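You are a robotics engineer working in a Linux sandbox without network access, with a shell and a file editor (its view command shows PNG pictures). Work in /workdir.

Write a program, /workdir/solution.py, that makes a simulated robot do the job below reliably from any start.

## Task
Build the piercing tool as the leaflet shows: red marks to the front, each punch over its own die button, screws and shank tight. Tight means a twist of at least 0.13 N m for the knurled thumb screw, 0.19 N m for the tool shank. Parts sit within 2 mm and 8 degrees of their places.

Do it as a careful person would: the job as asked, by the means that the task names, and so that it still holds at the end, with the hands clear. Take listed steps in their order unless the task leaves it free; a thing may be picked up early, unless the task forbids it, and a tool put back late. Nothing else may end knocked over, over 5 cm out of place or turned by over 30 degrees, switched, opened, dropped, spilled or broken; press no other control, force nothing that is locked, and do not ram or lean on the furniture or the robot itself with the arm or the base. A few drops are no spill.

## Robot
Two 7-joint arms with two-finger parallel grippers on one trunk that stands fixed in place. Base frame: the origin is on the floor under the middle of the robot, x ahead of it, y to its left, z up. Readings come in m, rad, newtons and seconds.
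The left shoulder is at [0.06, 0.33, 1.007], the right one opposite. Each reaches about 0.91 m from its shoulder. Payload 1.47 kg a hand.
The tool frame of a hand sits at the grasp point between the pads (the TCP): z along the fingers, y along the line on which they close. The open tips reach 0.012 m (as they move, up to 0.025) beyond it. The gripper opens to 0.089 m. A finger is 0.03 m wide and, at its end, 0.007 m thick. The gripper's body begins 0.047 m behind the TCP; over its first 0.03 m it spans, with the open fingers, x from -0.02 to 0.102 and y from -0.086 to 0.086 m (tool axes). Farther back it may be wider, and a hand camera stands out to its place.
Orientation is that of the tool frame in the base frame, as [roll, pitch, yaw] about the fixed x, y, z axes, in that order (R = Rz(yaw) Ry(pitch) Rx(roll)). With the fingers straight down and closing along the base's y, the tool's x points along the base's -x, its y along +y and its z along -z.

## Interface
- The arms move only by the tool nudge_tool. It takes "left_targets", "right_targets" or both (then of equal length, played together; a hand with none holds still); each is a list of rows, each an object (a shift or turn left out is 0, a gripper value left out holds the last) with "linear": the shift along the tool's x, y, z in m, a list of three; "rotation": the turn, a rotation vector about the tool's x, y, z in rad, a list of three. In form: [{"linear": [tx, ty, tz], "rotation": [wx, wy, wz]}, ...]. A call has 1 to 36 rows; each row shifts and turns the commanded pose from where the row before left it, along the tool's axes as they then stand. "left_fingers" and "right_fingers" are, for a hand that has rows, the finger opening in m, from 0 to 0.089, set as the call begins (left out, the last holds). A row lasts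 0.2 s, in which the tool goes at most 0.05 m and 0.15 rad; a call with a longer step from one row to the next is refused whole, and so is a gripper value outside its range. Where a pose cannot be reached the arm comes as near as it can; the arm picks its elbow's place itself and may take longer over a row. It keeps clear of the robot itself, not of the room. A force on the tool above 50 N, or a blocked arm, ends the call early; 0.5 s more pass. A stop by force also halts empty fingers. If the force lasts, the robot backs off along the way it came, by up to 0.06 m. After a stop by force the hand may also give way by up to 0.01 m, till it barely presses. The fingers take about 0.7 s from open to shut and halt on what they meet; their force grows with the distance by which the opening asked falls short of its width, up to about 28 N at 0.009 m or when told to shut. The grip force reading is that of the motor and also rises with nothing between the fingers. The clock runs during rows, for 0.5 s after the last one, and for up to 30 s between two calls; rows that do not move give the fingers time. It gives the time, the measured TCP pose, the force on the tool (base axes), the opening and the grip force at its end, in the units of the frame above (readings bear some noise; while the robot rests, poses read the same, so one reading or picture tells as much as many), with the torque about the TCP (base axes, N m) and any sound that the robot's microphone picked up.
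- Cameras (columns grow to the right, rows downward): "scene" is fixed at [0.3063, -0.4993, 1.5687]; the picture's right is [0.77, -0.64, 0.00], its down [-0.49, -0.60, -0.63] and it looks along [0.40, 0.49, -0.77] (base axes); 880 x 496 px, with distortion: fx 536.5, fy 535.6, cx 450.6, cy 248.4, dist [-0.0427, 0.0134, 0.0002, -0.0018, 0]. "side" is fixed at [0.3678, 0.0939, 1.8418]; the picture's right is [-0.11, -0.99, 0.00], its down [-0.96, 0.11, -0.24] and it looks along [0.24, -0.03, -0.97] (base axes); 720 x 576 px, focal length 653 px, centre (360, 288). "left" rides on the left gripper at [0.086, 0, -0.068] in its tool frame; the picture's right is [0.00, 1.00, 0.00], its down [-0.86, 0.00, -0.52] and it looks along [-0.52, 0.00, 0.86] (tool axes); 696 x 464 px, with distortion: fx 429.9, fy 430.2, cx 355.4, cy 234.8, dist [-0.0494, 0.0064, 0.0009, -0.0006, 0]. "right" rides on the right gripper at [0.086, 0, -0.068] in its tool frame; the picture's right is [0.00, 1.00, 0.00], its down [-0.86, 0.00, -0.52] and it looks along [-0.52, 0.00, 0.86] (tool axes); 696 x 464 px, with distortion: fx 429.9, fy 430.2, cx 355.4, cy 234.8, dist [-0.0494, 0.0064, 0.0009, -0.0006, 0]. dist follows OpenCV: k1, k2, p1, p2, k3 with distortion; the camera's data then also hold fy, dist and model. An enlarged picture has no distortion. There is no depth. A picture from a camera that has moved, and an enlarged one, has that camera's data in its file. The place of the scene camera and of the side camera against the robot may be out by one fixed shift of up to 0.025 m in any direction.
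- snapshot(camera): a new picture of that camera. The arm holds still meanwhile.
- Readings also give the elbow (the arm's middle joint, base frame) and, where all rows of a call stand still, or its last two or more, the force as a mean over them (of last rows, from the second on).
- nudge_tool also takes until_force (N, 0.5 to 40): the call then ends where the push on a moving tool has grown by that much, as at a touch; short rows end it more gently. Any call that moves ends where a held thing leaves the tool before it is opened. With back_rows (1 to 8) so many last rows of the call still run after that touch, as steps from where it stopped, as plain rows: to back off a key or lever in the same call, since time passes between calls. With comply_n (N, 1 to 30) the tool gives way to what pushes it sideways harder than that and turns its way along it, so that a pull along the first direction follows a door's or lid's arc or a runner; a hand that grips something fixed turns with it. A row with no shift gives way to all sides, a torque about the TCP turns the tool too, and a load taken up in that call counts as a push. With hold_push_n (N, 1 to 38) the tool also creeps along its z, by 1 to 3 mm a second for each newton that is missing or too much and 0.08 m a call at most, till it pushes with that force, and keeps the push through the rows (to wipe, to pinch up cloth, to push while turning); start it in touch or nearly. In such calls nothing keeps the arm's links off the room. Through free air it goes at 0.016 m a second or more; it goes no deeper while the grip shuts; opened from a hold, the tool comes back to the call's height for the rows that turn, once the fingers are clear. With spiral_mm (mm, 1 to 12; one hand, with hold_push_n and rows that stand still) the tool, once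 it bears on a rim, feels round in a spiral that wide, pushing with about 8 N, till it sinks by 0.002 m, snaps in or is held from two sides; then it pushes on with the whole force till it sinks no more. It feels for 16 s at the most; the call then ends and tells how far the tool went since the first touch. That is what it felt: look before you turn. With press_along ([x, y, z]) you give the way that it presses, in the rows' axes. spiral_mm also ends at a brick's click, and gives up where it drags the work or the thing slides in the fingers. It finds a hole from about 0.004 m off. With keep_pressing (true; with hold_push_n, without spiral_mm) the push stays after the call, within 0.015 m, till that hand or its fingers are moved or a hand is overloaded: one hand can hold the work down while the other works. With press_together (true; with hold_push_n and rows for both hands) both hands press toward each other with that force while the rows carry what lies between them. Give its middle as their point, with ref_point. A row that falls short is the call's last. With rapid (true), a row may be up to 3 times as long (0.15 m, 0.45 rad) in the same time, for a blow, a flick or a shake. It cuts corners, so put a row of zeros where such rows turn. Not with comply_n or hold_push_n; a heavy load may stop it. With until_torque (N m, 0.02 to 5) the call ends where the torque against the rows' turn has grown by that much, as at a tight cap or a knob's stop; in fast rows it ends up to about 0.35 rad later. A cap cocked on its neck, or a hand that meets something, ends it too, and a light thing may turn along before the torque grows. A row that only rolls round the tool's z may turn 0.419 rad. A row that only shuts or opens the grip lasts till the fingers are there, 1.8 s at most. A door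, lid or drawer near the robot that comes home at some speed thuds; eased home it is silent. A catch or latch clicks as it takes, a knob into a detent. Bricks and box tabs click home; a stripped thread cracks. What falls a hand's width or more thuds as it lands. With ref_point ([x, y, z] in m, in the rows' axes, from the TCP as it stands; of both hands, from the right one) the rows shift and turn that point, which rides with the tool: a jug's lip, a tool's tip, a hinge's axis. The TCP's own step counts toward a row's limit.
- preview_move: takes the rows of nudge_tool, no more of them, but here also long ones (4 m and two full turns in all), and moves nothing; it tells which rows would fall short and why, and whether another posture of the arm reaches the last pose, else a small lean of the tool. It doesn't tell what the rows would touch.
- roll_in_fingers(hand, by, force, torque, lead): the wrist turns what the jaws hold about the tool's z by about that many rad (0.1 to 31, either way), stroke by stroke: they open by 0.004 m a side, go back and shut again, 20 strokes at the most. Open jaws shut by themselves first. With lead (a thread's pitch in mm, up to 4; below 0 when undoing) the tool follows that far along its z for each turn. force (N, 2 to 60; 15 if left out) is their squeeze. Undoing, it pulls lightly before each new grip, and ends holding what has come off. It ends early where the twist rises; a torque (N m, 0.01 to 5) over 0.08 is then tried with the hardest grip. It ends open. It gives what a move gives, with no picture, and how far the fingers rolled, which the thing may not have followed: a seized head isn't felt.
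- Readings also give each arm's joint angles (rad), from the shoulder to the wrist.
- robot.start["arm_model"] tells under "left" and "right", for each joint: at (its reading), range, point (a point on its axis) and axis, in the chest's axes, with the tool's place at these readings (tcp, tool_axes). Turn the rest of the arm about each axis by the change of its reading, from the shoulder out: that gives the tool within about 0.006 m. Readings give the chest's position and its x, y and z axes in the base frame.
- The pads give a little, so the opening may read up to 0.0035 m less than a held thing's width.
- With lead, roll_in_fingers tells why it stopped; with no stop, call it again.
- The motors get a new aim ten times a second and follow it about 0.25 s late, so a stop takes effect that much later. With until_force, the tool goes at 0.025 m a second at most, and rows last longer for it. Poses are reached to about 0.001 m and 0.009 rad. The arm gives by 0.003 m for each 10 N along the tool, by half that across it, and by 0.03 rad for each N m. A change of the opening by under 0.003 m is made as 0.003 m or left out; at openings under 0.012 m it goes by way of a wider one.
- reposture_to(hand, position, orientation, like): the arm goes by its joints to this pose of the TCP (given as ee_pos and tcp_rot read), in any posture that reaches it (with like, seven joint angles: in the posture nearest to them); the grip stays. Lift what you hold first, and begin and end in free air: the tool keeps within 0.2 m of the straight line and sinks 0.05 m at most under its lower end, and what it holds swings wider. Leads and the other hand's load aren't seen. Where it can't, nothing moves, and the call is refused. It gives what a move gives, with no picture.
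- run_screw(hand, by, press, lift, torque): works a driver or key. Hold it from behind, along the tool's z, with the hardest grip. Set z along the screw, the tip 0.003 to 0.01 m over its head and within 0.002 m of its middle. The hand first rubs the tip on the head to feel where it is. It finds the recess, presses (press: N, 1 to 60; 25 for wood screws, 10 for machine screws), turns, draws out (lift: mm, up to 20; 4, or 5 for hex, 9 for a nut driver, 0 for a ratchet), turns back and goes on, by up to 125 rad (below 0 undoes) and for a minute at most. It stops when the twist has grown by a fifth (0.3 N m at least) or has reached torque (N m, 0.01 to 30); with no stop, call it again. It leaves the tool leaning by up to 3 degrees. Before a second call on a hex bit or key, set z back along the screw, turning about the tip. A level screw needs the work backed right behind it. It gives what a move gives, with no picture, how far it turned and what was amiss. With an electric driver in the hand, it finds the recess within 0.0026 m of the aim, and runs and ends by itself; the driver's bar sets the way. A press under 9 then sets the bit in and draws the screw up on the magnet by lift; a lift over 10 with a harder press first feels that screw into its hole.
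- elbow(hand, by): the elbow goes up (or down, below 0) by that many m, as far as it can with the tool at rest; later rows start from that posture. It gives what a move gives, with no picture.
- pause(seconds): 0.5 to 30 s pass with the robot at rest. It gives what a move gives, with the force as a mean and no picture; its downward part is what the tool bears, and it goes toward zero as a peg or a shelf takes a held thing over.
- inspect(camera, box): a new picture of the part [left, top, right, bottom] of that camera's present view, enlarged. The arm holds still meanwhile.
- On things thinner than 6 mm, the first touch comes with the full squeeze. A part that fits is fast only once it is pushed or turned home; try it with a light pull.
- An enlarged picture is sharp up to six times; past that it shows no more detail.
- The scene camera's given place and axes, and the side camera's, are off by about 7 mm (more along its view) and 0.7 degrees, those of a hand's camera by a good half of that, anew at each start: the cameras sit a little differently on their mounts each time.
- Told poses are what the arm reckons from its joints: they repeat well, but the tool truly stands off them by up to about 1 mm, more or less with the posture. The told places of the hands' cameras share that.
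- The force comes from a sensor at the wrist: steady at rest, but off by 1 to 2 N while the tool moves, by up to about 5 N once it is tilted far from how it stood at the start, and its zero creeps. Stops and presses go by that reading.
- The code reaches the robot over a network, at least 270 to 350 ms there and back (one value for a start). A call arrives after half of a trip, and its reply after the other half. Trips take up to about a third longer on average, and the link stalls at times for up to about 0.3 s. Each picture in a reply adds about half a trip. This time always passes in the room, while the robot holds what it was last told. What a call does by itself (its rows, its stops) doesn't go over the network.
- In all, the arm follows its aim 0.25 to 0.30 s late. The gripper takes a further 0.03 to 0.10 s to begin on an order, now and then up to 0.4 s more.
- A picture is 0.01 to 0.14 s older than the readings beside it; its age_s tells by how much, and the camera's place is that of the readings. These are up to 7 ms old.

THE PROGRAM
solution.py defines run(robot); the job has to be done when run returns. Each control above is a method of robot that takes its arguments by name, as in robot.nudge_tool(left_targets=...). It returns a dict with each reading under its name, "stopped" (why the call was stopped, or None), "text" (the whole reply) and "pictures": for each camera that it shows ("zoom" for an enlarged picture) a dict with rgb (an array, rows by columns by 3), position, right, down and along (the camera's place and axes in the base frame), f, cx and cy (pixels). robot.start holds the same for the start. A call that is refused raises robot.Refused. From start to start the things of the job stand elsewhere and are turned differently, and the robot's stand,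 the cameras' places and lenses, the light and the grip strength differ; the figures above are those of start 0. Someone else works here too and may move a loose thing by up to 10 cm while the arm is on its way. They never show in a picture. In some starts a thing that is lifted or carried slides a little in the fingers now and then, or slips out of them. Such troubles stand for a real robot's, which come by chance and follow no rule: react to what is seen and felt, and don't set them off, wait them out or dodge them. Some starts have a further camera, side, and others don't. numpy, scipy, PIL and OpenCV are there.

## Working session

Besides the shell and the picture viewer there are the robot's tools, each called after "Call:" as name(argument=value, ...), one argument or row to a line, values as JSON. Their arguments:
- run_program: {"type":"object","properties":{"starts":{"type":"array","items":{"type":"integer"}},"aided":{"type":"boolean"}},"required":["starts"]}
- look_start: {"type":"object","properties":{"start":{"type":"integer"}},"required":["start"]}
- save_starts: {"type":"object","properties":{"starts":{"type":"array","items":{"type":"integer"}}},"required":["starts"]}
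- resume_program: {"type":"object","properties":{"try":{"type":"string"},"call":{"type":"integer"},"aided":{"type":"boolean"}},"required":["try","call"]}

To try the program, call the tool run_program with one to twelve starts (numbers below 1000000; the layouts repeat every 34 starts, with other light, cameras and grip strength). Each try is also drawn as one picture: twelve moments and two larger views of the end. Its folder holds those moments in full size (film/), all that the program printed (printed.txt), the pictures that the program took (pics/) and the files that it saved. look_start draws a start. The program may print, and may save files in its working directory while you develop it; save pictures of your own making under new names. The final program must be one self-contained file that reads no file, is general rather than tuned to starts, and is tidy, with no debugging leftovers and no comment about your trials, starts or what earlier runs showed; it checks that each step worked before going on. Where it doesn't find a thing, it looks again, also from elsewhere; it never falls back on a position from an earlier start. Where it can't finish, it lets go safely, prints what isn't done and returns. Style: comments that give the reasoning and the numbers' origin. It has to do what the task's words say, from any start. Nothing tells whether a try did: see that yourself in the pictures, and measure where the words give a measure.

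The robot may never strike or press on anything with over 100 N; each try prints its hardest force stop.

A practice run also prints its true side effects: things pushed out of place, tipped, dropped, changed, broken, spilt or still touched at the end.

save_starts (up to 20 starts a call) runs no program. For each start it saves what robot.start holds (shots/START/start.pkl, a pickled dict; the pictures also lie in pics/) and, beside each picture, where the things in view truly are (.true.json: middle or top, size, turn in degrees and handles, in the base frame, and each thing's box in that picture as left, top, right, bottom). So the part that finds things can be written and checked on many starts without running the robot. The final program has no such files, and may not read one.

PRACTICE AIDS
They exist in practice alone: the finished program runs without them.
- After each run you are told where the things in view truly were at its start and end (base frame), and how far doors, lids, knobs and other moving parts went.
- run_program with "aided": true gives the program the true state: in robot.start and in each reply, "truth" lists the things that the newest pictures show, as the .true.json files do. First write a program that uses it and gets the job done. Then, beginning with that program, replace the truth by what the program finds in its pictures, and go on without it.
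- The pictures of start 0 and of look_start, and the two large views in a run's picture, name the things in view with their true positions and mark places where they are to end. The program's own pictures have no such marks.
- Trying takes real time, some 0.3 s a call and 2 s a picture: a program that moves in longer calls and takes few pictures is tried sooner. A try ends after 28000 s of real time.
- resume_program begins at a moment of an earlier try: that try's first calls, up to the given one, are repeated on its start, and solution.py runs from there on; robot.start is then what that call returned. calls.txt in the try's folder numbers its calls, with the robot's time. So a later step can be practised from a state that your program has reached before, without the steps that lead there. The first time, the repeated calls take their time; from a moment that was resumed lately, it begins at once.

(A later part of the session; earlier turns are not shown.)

```bash
cd /workdir; cat src/d_arm.py; cat dev/dry.py | head -120; cat dev/dryall.sh; nproc
```

```text
# ---------------------------------------------------------------- the arms
# From robot.start["arm_model"]: stretched, the wrist is 0.649 m from the shoulder;
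# it sits 0.247 m behind the TCP and 0.076 m beside the tool's axis.
STRETCH, WRIST_BACK, WRIST_ASIDE = 0.649, 0.2468, 0.076
# The elbow joint reads 0.40 rad when the arm is straight.
STRETCHED_ELBOW = 0.5
# A fence stands along the table's left edge, this far left of the base. Elbow and wrist
# bulge 0.1 m from their joints.
FENCE, BULGE = 0.52, 0.11
# Balls (x, y, z, radius) round the wrist's knuckle, the camera, and the open fingers and their links.
OUTLINE = np.array([(0, 0, -240, 70), (86, 0, -85, 35), (0, 60, -60, 40), (0, -60, -60, 40),
                    (0, 45, 10, 25), (0, -45, 10, 25)]) * MM
# A row at full pace, within the limits of 0.05 m and 0.15 rad even on a slope.
STEP, SWING = 36 * MM, 0.13
# The arm makes a small step as 1 mm or 0.009 rad or not at all, so it ends up to two
# thirds of that off its aim.
DEAD_BAND = np.repeat([0.65 * MM, 0.006], 3)


def eased(rows):
    """Shares of a way, row by row; a gentle start and end keep what is held from sliding."""
    speeds = np.ones(int(np.ceil(rows - 1e-6)))
    if rows > 1:
        speeds = np.r_[0.35, 0.7, speeds[2:], 0.7, 0.35]
    return np.cumsum(speeds) / max(speeds.sum(), 1)


def split_spin(axes):
    """Tool axes as a turn about the vertical and the lean that is left over."""
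    way = np.cross(-EZ, axes[:, 2])
    lean = unit(way) * np.arctan2(np.linalg.norm(way), -axes[2, 2])
    spin = yaw_of(turn(-lean) @ axes)
    return spin, turn(-spin * EZ) @ lean


class Arm:
    """One arm with its gripper and hand camera."""

    def __init__(self, robot, name):
        self.robot, self.name = robot, name
        start = robot.start
        model, chest = start['arm_model'][name], pose(start['chest position'], np.transpose(start['chest axes']))
        self.pivots, self.pivot_axes = carry(chest, model['point']), model['axis'] @ chest[:3, :3].T
        self.model_tool = chest @ pose(model['tcp'], np.transpose(model['tool_axes']))
        self.model_joints, self.ranges = np.array(model['at']), np.transpose(model['range'])
        self.shoulder = self.pivots[0]
        self.side = np.sign(self.shoulder[1])
        # bias: from the readings to the poses that come with pictures. shift: from those to the
        # places that both arms go by. load: the width of what is held.
        self.bias, self.shift, self.load = np.zeros(6), np.zeros(3), None
        self.read(start)
        self.aim, self.parked = self.tool, False
        # How far off their known poses this arm has last seen things, by name: it errs by about 1 mm.
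        self.offsets = {}
        # The poses at which it has set out to take the present part, or to which it has found no way.
        self.tried = []
        self.park = pose([0.42, self.shoulder[1], 1.04], leaning(0., 15 * DEG))
        # The y of the fence; till the base is found, it may be right beside the robot.
        self.fence = abs(self.shoulder[1]) + BULGE + 20 * MM
        picture = start['pictures'][name]
        self.size = np.array(picture['rgb'].shape[1::-1])
        self.told_mount = inverse(self.tool) @ self.told_camera(picture)
        self.mount, self.lacks = self.told_mount.copy(), []
        self.wide_view = View(picture, self.tool, self.mount, self.gap)

    def read(self, reply):
        def value(key):
            return np.array(reply[f'{self.name}_{key}'])
        axes = Rotation.from_euler('xyz', value('tcp_rot')).as_matrix()
        self.tool = changed(pose(value('ee_pos') + self.shift, axes), self.bias)
        self.gap, self.joints = float(value('finger_gap')), value('joint angles')
        self.force, self.stopped = value('wrist_force'), reply['stopped']

    # ---- looking

    @staticmethod
    def told_camera(picture):
        axes = np.stack([picture['right'], picture['down'], picture['along']], 1)
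        return pose(picture['position'], Rotation.from_matrix(axes).as_matrix())

    def look(self, points=None, margin=8 * MM):
        """A picture, enlarged to these points if any are given."""
        frame = None
        if points is not None:
            self.wide_view.tool = self.tool
            pixels = self.wide_view.project(points)
            near = np.linalg.norm(points - self.wide_view.camera[:3, 3], axis=1).min()
            half = np.ptp(pixels, axis=0) / 2 + margin / near * self.wide_view.focal
            share = max((2 * half / self.size).max(), 1 / 6)
            if share < 0.9:
                half = share * self.size / 2
                middle = np.clip((pixels.min(0) + pixels.max(0)) / 2, half, self.size - half)
                frame = [int(v) for v in np.r_[middle - half, middle + half]]
        reply = self.robot.inspect(camera=self.name, box=frame) if frame else self.robot.snapshot(camera=self.name)
        picture = reply['pictures']['zoom' if frame else self.name]
        # The camera's told place is steadier than the reading of the tool, and newer.
        tool = shifted(self.told_camera(picture) @ inverse(self.told_mount), self.shift)
        self.lacks.append(difference(tool, self.tool) - self.bias)
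        self.bias += 0.5 * np.clip(difference(self.tool, tool), -DEAD_BAND, DEAD_BAND)
        self.tool = tool
        return View(picture, tool, self.mount, self.gap)

    def trim(self, views):
        """Make the tool poses that come with pictures agree with the readings, in these views too."""
        lack = np.median(self.lacks, axis=0)
        self.told_mount, self.bias = inverse(changed(pose(), lack)) @ self.told_mount, np.zeros(6)
        for view in views:
            view.tool = changed(view.tool, lack)

    def align(self, shift, views):
        """Shift all poses of this arm from now on, and those of these views."""
        self.shift, self.tool, self.aim = shift, shifted(self.tool, shift), shifted(self.aim, shift)
        for view in views:
            view.tool = shifted(view.tool, shift)

    def viewpoint(self, target, distance, swing=0.0, lean=31 * DEG):
        """The tool pose that aims the camera at target; with a lean of 31 degrees it looks straight down."""
        axes = leaning(self.bearing(target) + swing, lean)
        return pose(target - axes @ (self.mount[:3, 3] + distance * self.mount[:3, 2]), axes)

    # ---- reach

    def bearing(self, place):
        way = np.asarray(place) - self.shoulder
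        return np.arctan2(way[..., 1], way[..., 0])

    def wrist(self, tools):
        """About where the wrist is at these tool poses: beside the tool's axis, on the shoulder's side."""
        z = tools[..., :3, 2]
        knuckle = tools[..., :3, 3] - WRIST_BACK * z
        return knuckle + WRIST_ASIDE * unit(np.cross(z, np.cross(self.shoulder - knuckle, z)))

    def spare_reach(self, tools):
        """How much farther the wrist could go than these tool poses need."""
        return STRETCH - np.linalg.norm(self.wrist(tools) - self.shoulder, axis=-1)

    def fence_room(self, tools):
        """How far the wrist and the hand keep from the fence at these tool poses."""
        hand = tools[..., 1, :3] @ OUTLINE[:, :3].T + tools[..., 1, 3:] + OUTLINE[:, 3]
        return self.fence - np.maximum(hand.max(-1), self.wrist(tools)[..., 1] + BULGE)

    def twist(self, tools):
        """About what the last joint reads at these poses; it ends at 175 degrees."""
        z = tools[..., :3, 2]
        way = tools[..., :3, 3] - WRIST_BACK * z - self.shoulder
        return np.arctan2(-(way * tools[..., :3, 1]).sum(-1), (way * tools[..., :3, 0]).sum(-1))

    def kinematics(self, joints):
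        """The tool's pose at these joint angles, how it moves with each of them, and the joints' places."""
        turns = turn(self.pivot_axes * (joints - self.model_joints)[:, None])
        links = pose(self.pivots - (turns @ self.pivots[..., None])[..., 0], turns)
        for number in range(1, 7):
            links[number] = links[number - 1] @ links[number]
        tool = links[6] @ self.model_tool
        axes = (links[:, :3, :3] @ self.pivot_axes[..., None])[..., 0]
        pivots = (links[:, :3, :3] @ self.pivots[..., None])[..., 0] + links[:, :3, 3]
        return tool, np.hstack([np.cross(axes, tool[:3, 3] - pivots), axes]).T, pivots

    def rehearse(self, poses):
        """The joint angles after these poses and the worst lag behind them; None if they will not do.

        The arm follows a path with the least motion of its joints, and so does this.
        """
        joints, lag = self.joints, 0
        leftmost = max(self.fence - BULGE, self.kinematics(joints)[2][3:5, 1].max() + 5 * MM)
        for goal in list(poses) + [poses[-1]] * 2:
            for share in (0.3, 0.5, 1, 1):
                tool, jacobian, pivots = self.kinematics(joints)
                miss = np.r_[goal[:3, 3] - tool[:3, 3], turn_vector(goal[:3, :3] @ tool[:3, :3].T)]
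                joints = joints + share * jacobian.T @ np.linalg.solve(jacobian @ jacobian.T + 1e-3 * np.eye(6), miss)
            lag = max(lag, np.abs(miss).max())
            if lag > 0.05 or joints[3] < STRETCHED_ELBOW or pivots[3:5, 1].max() > leftmost or np.any(
                    (joints < self.ranges[0] + 0.05) | (joints > self.ranges[1] - 0.05)):
                return None
        return (joints, lag) if np.abs(miss).max() < 2 * MM else None

    # ---- moving

    def between(self, start, goal, sway=0.0, retreat=0.0):
        """The way to goal as a function of its share, and the rows that it takes at full pace.

        The tool turns the way round that keeps off the last joint's end. Midway it is
        tipped sideways by sway and drawn toward the shoulder by retreat.
        """
        (spin0, lean0), (spin1, lean1) = split_spin(start[:3, :3]), split_spin(goal[:3, :3])
        bearing0, bearing1 = self.bearing(start[:3, 3]), self.bearing(goal[:3, 3])
        spin = wrap(spin1 - bearing1) - wrap(spin0 - bearing0) + bearing1 - bearing0
        way, outward = goal[:3, 3] - start[:3, 3], turn(EZ * (bearing0 + bearing1) / 2)[:, 0]

        def poses(shares):
            shares, bulge = shares[:, None], np.sin(np.pi * shares)[:, None]
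            axes = turn((spin0 + shares * spin) * EZ) @ turn(lean0 + shares * (lean1 - lean0))
            return pose(start[:3, 3] + shares * way - retreat * bulge * outward,
                        turn(sway * bulge * outward) @ axes @ leaning(0., 0.))
        tenths = poses(np.linspace(0, 1, 11))
        steps = inverse(tenths[:-1]) @ tenths[1:]
        return poses, 10 * max(np.linalg.norm(steps[:, :3, 3], axis=1).max() / STEP,
                               np.linalg.norm(turn_vector(steps[:, :3, :3]), axis=1).max() / SWING)

    def path(self, start, goal, pace=1.0):
        poses, rows = self.between(start, goal)
        return list(poses(eased(rows / pace)))

    def path_over(self, goal, relief, points, *detour):
        """Up, across and down to goal, no higher than these points of the tool need to clear the relief."""
        poses, rows = self.between(self.aim, goal, *detour)
        shares = np.r_[0, eased(rows)]
        close = np.interp(np.arange(3 * len(shares) - 2) / 3, np.arange(len(shares)), shares)
        checked, path = poses(close), poses(shares)
        least = checked[:, 2, 3] + relief.rise(checked, points, 12) + 12 * MM
        heights = np.maximum(path[:, 2, 3], ndimage.maximum_filter1d(least, 5, mode='nearest')[::3])
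        # No dips, and no slope that a row cannot take.
        heights = np.minimum(np.maximum.accumulate(heights), np.maximum.accumulate(heights[::-1])[::-1])
        count = np.arange(len(heights))
        path[:, 2, 3] = (heights - 0.8 * STEP * np.abs(count - count[:, None])).max(1)
        return self.path(self.aim, path[0]) + list(path[1:]) + self.path(path[-1], goal)

    def route(self, goal, relief, points, sink=0.0):
        """A path over the relief that leaves the arm in a plain posture, fit to sink that far; or None.

        At a lean of about 45 degrees the hand is in line with the forearm. Passing close
        by that spins the wrist, which then lags or ends up flipped, at a cost in reach;
        a sway on the way keeps clear of it or picks the side to pass on.
        """
        best, least = None, np.inf
        for retreat, sway in product((0, 0.06, 0.14), np.array([0, -8, 8, -16, 16, -24, 24, -34, 34]) * DEG):
            if least < 0.6 + 20 * retreat:
                break
            path = self.path_over(goal, relief, points, sway, retreat) + [goal]
            joints, lag = self.rehearse(path + self.path(goal, shifted(goal, -EZ * sink))) or (np.zeros(7), np.inf)
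            flipped = max(-joints[5], 0) * abs(joints[4])
            cost = 0.2 * (joints[2] ** 2 + joints[4] ** 2) + flipped + 150 * lag + abs(sway)
            if cost < least:
                best, least = path, cost
        return best

    def follow(self, poses, fingers=None, **options):
        """Run through these poses. Returns why the move ended early, if it did."""
        if fingers is not None:
            options[self.name + '_fingers'] = float(np.clip(fingers, 0, OPEN))
        for first in range(0, len(poses), 36):
            goals = np.array([self.aim, *poses[first:first + 36]])
            rows = [{'linear': step[:3, 3].tolist(), 'rotation': turn_vector(step[:3, :3]).tolist()}
                    for step in inverse(goals[:-1]) @ goals[1:]]
            self.read(self.robot.nudge_tool(**{self.name + '_targets': rows}, **options))
            # Rows are relative, so the aim is only a belief, which each reading improves.
            lack = 0.6 * difference(self.tool, goals[-1]) * (not self.stopped)
            self.aim = changed(self.tool, np.clip(lack, -DEAD_BAND, DEAD_BAND))
            if self.load and self.gap < self.load - 4 * MM:
                self.load = None
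                raise Trouble('it slipped out of the fingers')
            if self.stopped:
                break
        return self.stopped

    def move(self, goal, pace=1.0, **options):
        """Go straight to goal; a last row that stands still lets the arm catch up."""
        return self.follow(self.path(self.aim, goal, pace) + [goal], **options)

    def lift(self, height, **options):
        return self.move(shifted(self.aim, EZ * height), **options)

    def settle(self, goal, points, within, is_free):
        """Bring these points of the tool over their places at goal, more closely than the dead band.

        Where in the band a longer move ends is a matter of chance, so the tool steps
        aside, where it is free to, and comes back till the readings are right.
        """
        self.move(goal)
        for attempt in range(12):
            miss = np.abs(carry(self.tool, points) - carry(goal, points))
            if np.hypot(*miss[:, :2].T).max() < within * (1 + attempt / 6) and miss[:, 2].mean() < 1.5 * MM:
                break
            aside = shifted(goal, turn(2.4 * attempt * EZ) @ [7 * MM, 0, 5 * MM])
            self.follow(self.path(self.aim, aside if is_free(aside) else goal) + [goal, goal])

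    def set_fingers(self, gap):
        return self.follow([self.aim], fingers=gap)

    def reposture(self, goal, like, splits=3):
        """Go to goal by the joints. A way that swings far out or sinks is refused, and is then taken in halves."""
        try:
            self.read(self.robot.reposture_to(
                hand=self.name, position=(goal[:3, 3] - self.shift).tolist(),
                orientation=Rotation.from_matrix(goal[:3, :3]).as_euler('xyz').tolist(), like=like.tolist()))
            self.aim = self.tool
        except self.robot.Refused:
            if not splits:
                raise
            between = (self.joints + like) / 2
            halfway = self.kinematics(between)[0]
            self.reposture(shifted(halfway, EZ * max(self.park[2, 3] - halfway[2, 3], 0)), between, splits - 1)
            self.reposture(goal, like, splits - 1)

    def straighten(self):
        """Go to the parking pose in the plain posture, with the elbow up."""
        self.parked = False
        self.reposture(self.park, np.array([-0.15, -0.6, 0, 2.4, 0, 1, 0]))
        self.parked = not self.stopped

    def tidy(self):
        """Undo the sideways drift of the elbow, which every move adds to."""
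        if self.parked and np.abs(self.joints[[0, 2, 4]]).max() > 0.6:
            self.straighten()
        elif abs(self.joints[2]) > 0.4 and self.joints[1] > 0.3:
            self.read(self.robot.elbow(hand=self.name, by=0.3))
"""Kinematic dry run of the whole job on the true layouts: no vision, arm by least joint motion."""
exec(open('/workdir/dev/common.py').read())
def truth(s):
    T={}
    for f in glob.glob(f'/workdir/shots/{s}/pics/*.true.json'):
        for t in json.load(open(f))['things']: T.setdefault(t['name'],t)
    return T
def true_scene(sc,s):
    T=truth(s); b=T['round die button']; L=pickle.load(open('/workdir/dev/layouts.pkl','rb'))[s]
    sc.table=0.7392; sc.base.frame=pose([0.7107,np.round((L['base'][1,3]-0.03)*20)/20+0.03,0.7612],turn(-EZ*np.pi/2)); sc.things['leaflet'].frame=L['leaflet']
    tray=pose(b['centre'],turn(EZ*b['yaw']*DEG))@at_mm(75,109,0); tray[2,3]=0.7632; sc.things['tray'].frame=tray
    for p in sc.parts:
        if not p.is_plate: p.frame=sc.tray_place(p).frame
    lev=lambda t,z: pose([*t['centre'][:2],z],turn(EZ*t['yaw']*DEG))
    sc.things['rack'].frame=lev(T['packing plate'],sc.table)@at_mm(y=128); sc.things['stand'].frame=lev(T['backing plate'],sc.table)
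    for p in sc.parts:
        if p.is_plate:
            t=T[p.name]; rel=sc.relief(); best=None
            for a in range(0,360,5):
                f=pose(np.array(t['centre'])-EZ*0.0008,turn(t['tilt']*DEG*turn(a*DEG*EZ)@EX)@turn(EZ*t['yaw']*DEG))@pose(-p.shape.middle)
                r=rel.rise(f,p.shape.skin,0)
                if best is None or r<best[0]: best=r,f
            p.frame=best[1]
class Fake:
    Refused=KeyError
    def __init__(s,start): s.start=start; s.q={}; s.cmd={}; s.gap={'left':OPEN,'right':OPEN}; s.n=0; s.t=0; s.ymax=np.zeros(2); s.calls={}; s.bad=[]; s.width=0
    def bind(s,job):
        s.job=job; s.arm={a.name:a for a in job.arms}
        for a in job.arms: s.q[a.name]=a.joints; s.cmd[a.name]=a.kinematics(a.joints)[0]
    def reply(s,k,dt):
        s.n+=1; s.t+=dt+0.9; s.calls[k]=s.calls.get(k,0)+1; r={'stopped':None}
        for h,a in s.arm.items():
            t=a.kinematics(s.q[h])[0]
            r.update({h+'_ee_pos':t[:3,3],h+'_tcp_rot':Rotation.from_matrix(t[:3,:3]).as_euler('xyz'),h+'_wrist_force':np.zeros(3),h+'_ft_torque':np.zeros(3),h+'_finger_gap':s.gap[h],h+'_joint angles':s.q[h]})
        return r
    def ik(s,h,goal,shares,q=None,damp=1e-3):
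        a=s.arm[h]; q=s.q[h] if q is None else q
        for share in shares:
            t,J,p=a.kinematics(q); m=np.r_[goal[:3,3]-t[:3,3],turn_vector(goal[:3,:3]@t[:3,:3].T)]
            q=np.clip(q+share*J.T@np.linalg.solve(J@J.T+damp*np.eye(6),m),*a.ranges)
        s.q[h]=q
        if p[3:5,1].max()>max(s.ymax.max()+0.002,a.fence-0.10) and s.n>4: s.bad.append((s.n,'y',sys._getframe(1).f_code.co_name,[f.name for f in traceback.extract_stack()[-6:-3]]))
        s.ymax=np.maximum(s.ymax,p[3:5,1]); return np.abs(m).max()
    def nudge_tool(s,**k):
        h='left' if 'left_targets' in k else 'right'; rows=k[h+'_targets']
        if h+'_fingers' in k: s.gap[h]=k[h+'_fingers'] or s.width*(s.gap[h]<0.08)
        for r in rows:
            assert np.linalg.norm(r['linear'])<=0.05 and np.linalg.norm(r['rotation'])<=0.15,r
            s.cmd[h]=s.cmd[h]@pose(r['linear'],turn(r['rotation'])); m=s.ik(h,s.cmd[h],(0.2,0.4,0.7,1,1,1),damp=5e-4)
        m=s.ik(h,s.cmd[h],(1,)*8)
        if m>1e-3: s.bad.append((s.n,h,round(m,4)))
        return s.reply('nudge',0.2*len(rows))
    def elbow(s,hand,by):
        a=s.arm[hand]; z=lambda q:a.kinematics(q)[2][3,2]
        for _ in range(200):
            q=s.q[hand]; n=np.linalg.svd(a.kinematics(q)[1])[2][-1]*0.03; best=max((q+n,q-n),key=z)
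            if z(best)<z(q)+1e-4: break
            s.ik(hand,s.cmd[hand],(1,1),best)
        return s.reply('elbow',0.5)
    def reposture_to(s,hand,position,orientation,like):
        s.cmd[hand]=pose(position,Rotation.from_euler('xyz',orientation).as_matrix()); s.ik(hand,s.cmd[hand],(0.3,)*6+(1,)*6,np.array(like,float))
        return s.reply('reposture',4)
def dry(s,verbose=False,seed=0):
    t0=time.time()
    ref=load_job('runs/028_start1',33)
    r=Fake(pickle.load(open(f'/workdir/shots/{s}/start.pkl','rb'))); job=Job(r); r.bind(job); sc=job.scene; true_scene(sc,s)
    for a in job.arms: a.read(r.reply('x',0)); a.aim=a.tool; a.straighten(); a.fence=sc.base.frame[1,3]+FENCE
    out=[]
    def note(*a,**k):
        if SLIDES:
            if a[0]=='TROUBLE' and 'moved' not in str(a[2]): out.append('%s %s %s'%(a[1],a[2],getattr(job,'last','')))
        elif a[0] in('no route','TROUBLE') or verbose and a[0] in sc.things or a[0] in sc.things and (float(a[1].split()[1 if 'PUSH' in a[1] or 'FETCH' in a[1] else 0])>6): out.append(' '.join(map(str,a))[:150])
    globals()['note']=note
    job.sight=lambda *a:None; job.line_up=lambda part,plan,*a:plan.place.frame; job.measure_held=lambda *a:None; job.locate=lambda part,*a:part.frame
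    Arm.look=lambda *a,**k:None
    if SLIDES:
        rng=np.random.default_rng(100*SLIDES+s); left={}
        def line_up(part,plan,*a):
            if left.setdefault(part.name,int(rng.integers(1,3)))>0 and rng.random()<0.7:
                left[part.name]-=1; arm=plan.arm; was=arm.tool@job.in_hand; pinch=carry(arm.tool,EZ*(tip_reach(arm.gap)-4*MM))
                sw=rng.choice([0,1,1])*rng.uniform(-16,16); sl=rng.choice([0,1,1])*rng.uniform(0,9)
                now=shifted(turned_about(was,pinch,sw*DEG*arm.tool[:3,1]),-EZ*sl*MM); part.frame,job.in_hand=now,inverse(arm.tool)@now; job.last=(part.name,round(sw),round(sl))
            job.check_grip(plan)
            return plan.place.frame
        job.line_up=line_up
    take=job.take
    def take2(part,plan): r.width=plan.width; take(part,plan)
    job.take=take2
    set_down=job.set_down
    def set_down2(part,plan): job.toppling=1; set_down(part,plan); job.toppling=0
    job.set_down=set_down2
    def find(part):
        if SLIDES and 1*DEG<tilt_of(part.frame)<179*DEG and abs(tilt_of(part.frame)-part.lies*DEG)>DEG and part.frame[2,3]<sc.table+0.06 and getattr(job,'toppling',0):
            up=part.frame[:3,2]; head=np.arctan2(up[1],up[0]); out.append('toppled %s from %.0f'%(part.name,tilt_of(part.frame)/DEG))
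            part.frame=pose([*part.middle[:2],sc.table],turn(EZ*(yaw_of(part.frame) if part.is_plate else head)))@(pose() if part.is_plate else part.posture(part.lies,90))
        part.fallen|=tilt_of(part.frame)>30*DEG; job.toppling=0
        arm=min(job.arms,key=lambda arm:np.linalg.norm(part.middle-arm.shoulder)-0.04*(arm is job.arm))
        job.view_from(arm,np.r_[part.middle[:2],sc.table],0.33)
        for aside,lean in ((-0.07,31),(0.07,31),(0,55)): job.view_from(arm,part.middle+aside*EY,0.25 if part.is_plate else 0.2,0,lean)
    job.find=find
    job.map_plates=lambda:[job.view_from(job.left,np.r_[t,sc.table],0.38,-job.left.bearing(np.r_[t,0])/DEG,38 if t[0]>0.75 else 31) for t in sc.base.frame[:2,3]+MAP_SPOTS['left']]
    def tighten(part):
        seat=shifted(sc.seat_of(part).frame,-EZ*part.thread); st=Planner(job.arms,sc,part).stroke(seat,LAST_STROKE); arm=st.arm; part.frame=seat
        job.reach_for(part,arm,st.tool,st.width+2*ROOM); q0=arm.joints
        for k in range(12):
            for a,b in ((0,st.angle),(st.angle,0)): arm.follow([pose(seat[:3,3],turn(-x*EZ)@seat[:3,:3])@st.tool for x in a+(b-a)*eased(st.angle/0.145)])
        if verbose: out.append('stroke %s %.0f %s %s'%(arm.name,st.angle/DEG,q0,arm.joints))
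        job.withdraw(arm,0.03)
    job.tighten=tighten
    centre=job.centre
    def centre2(part):
        st=Planner(job.arms,sc,part,choice=HEAD_GRIPS).stroke(part.frame,3*part.play,3*part.play); g=st.tool
        SLIDES or out.append('centre %.1f %s az%.0f l%.0f'%(st.cost-12/st.angle,st.arm.name,np.arctan2(g[0,1],-g[1,1])/DEG,np.arcsin(g[2,0])/DEG)); r.width=st.width; centre(part)
    job.centre=centre2
    def square_up(part):
        arm,tool=Planner(job.arms,sc,part).touch(); was=job.arm.aim; job.travel(arm,part.frame@tool,0.025); arm.move(part.frame@tool); arm.lift(0.02)
        if verbose: out.append('touch %s %s'%(arm.name,np.round(apart(was,arm.aim)[1]/DEG)))
    job.square_up=square_up
    for part in sc.parts:
        if FIND: find(part)
#!/bin/bash
# usage: dryall.sh [options]; dry runs on all seen layouts, two at a time
cd /workdir; export OMP_NUM_THREADS=1 OPENBLAS_NUM_THREADS=1; N=$(ls shots | sort -n)
python3 dev/dry.py $(echo "$N" | awk '$1%2==0') "$@" > /tmp/dryA.txt 2>&1 &
python3 dev/dry.py $(echo "$N" | awk '$1%2==1') "$@" > /tmp/dryB.txt 2>&1; wait
cat /tmp/dryA.txt /tmp/dryB.txt | grep -v "^[a-z ]*: " | grep -v "^$" | sed 's/{.*}//' | uniq -c | cut -c4-150
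2
```

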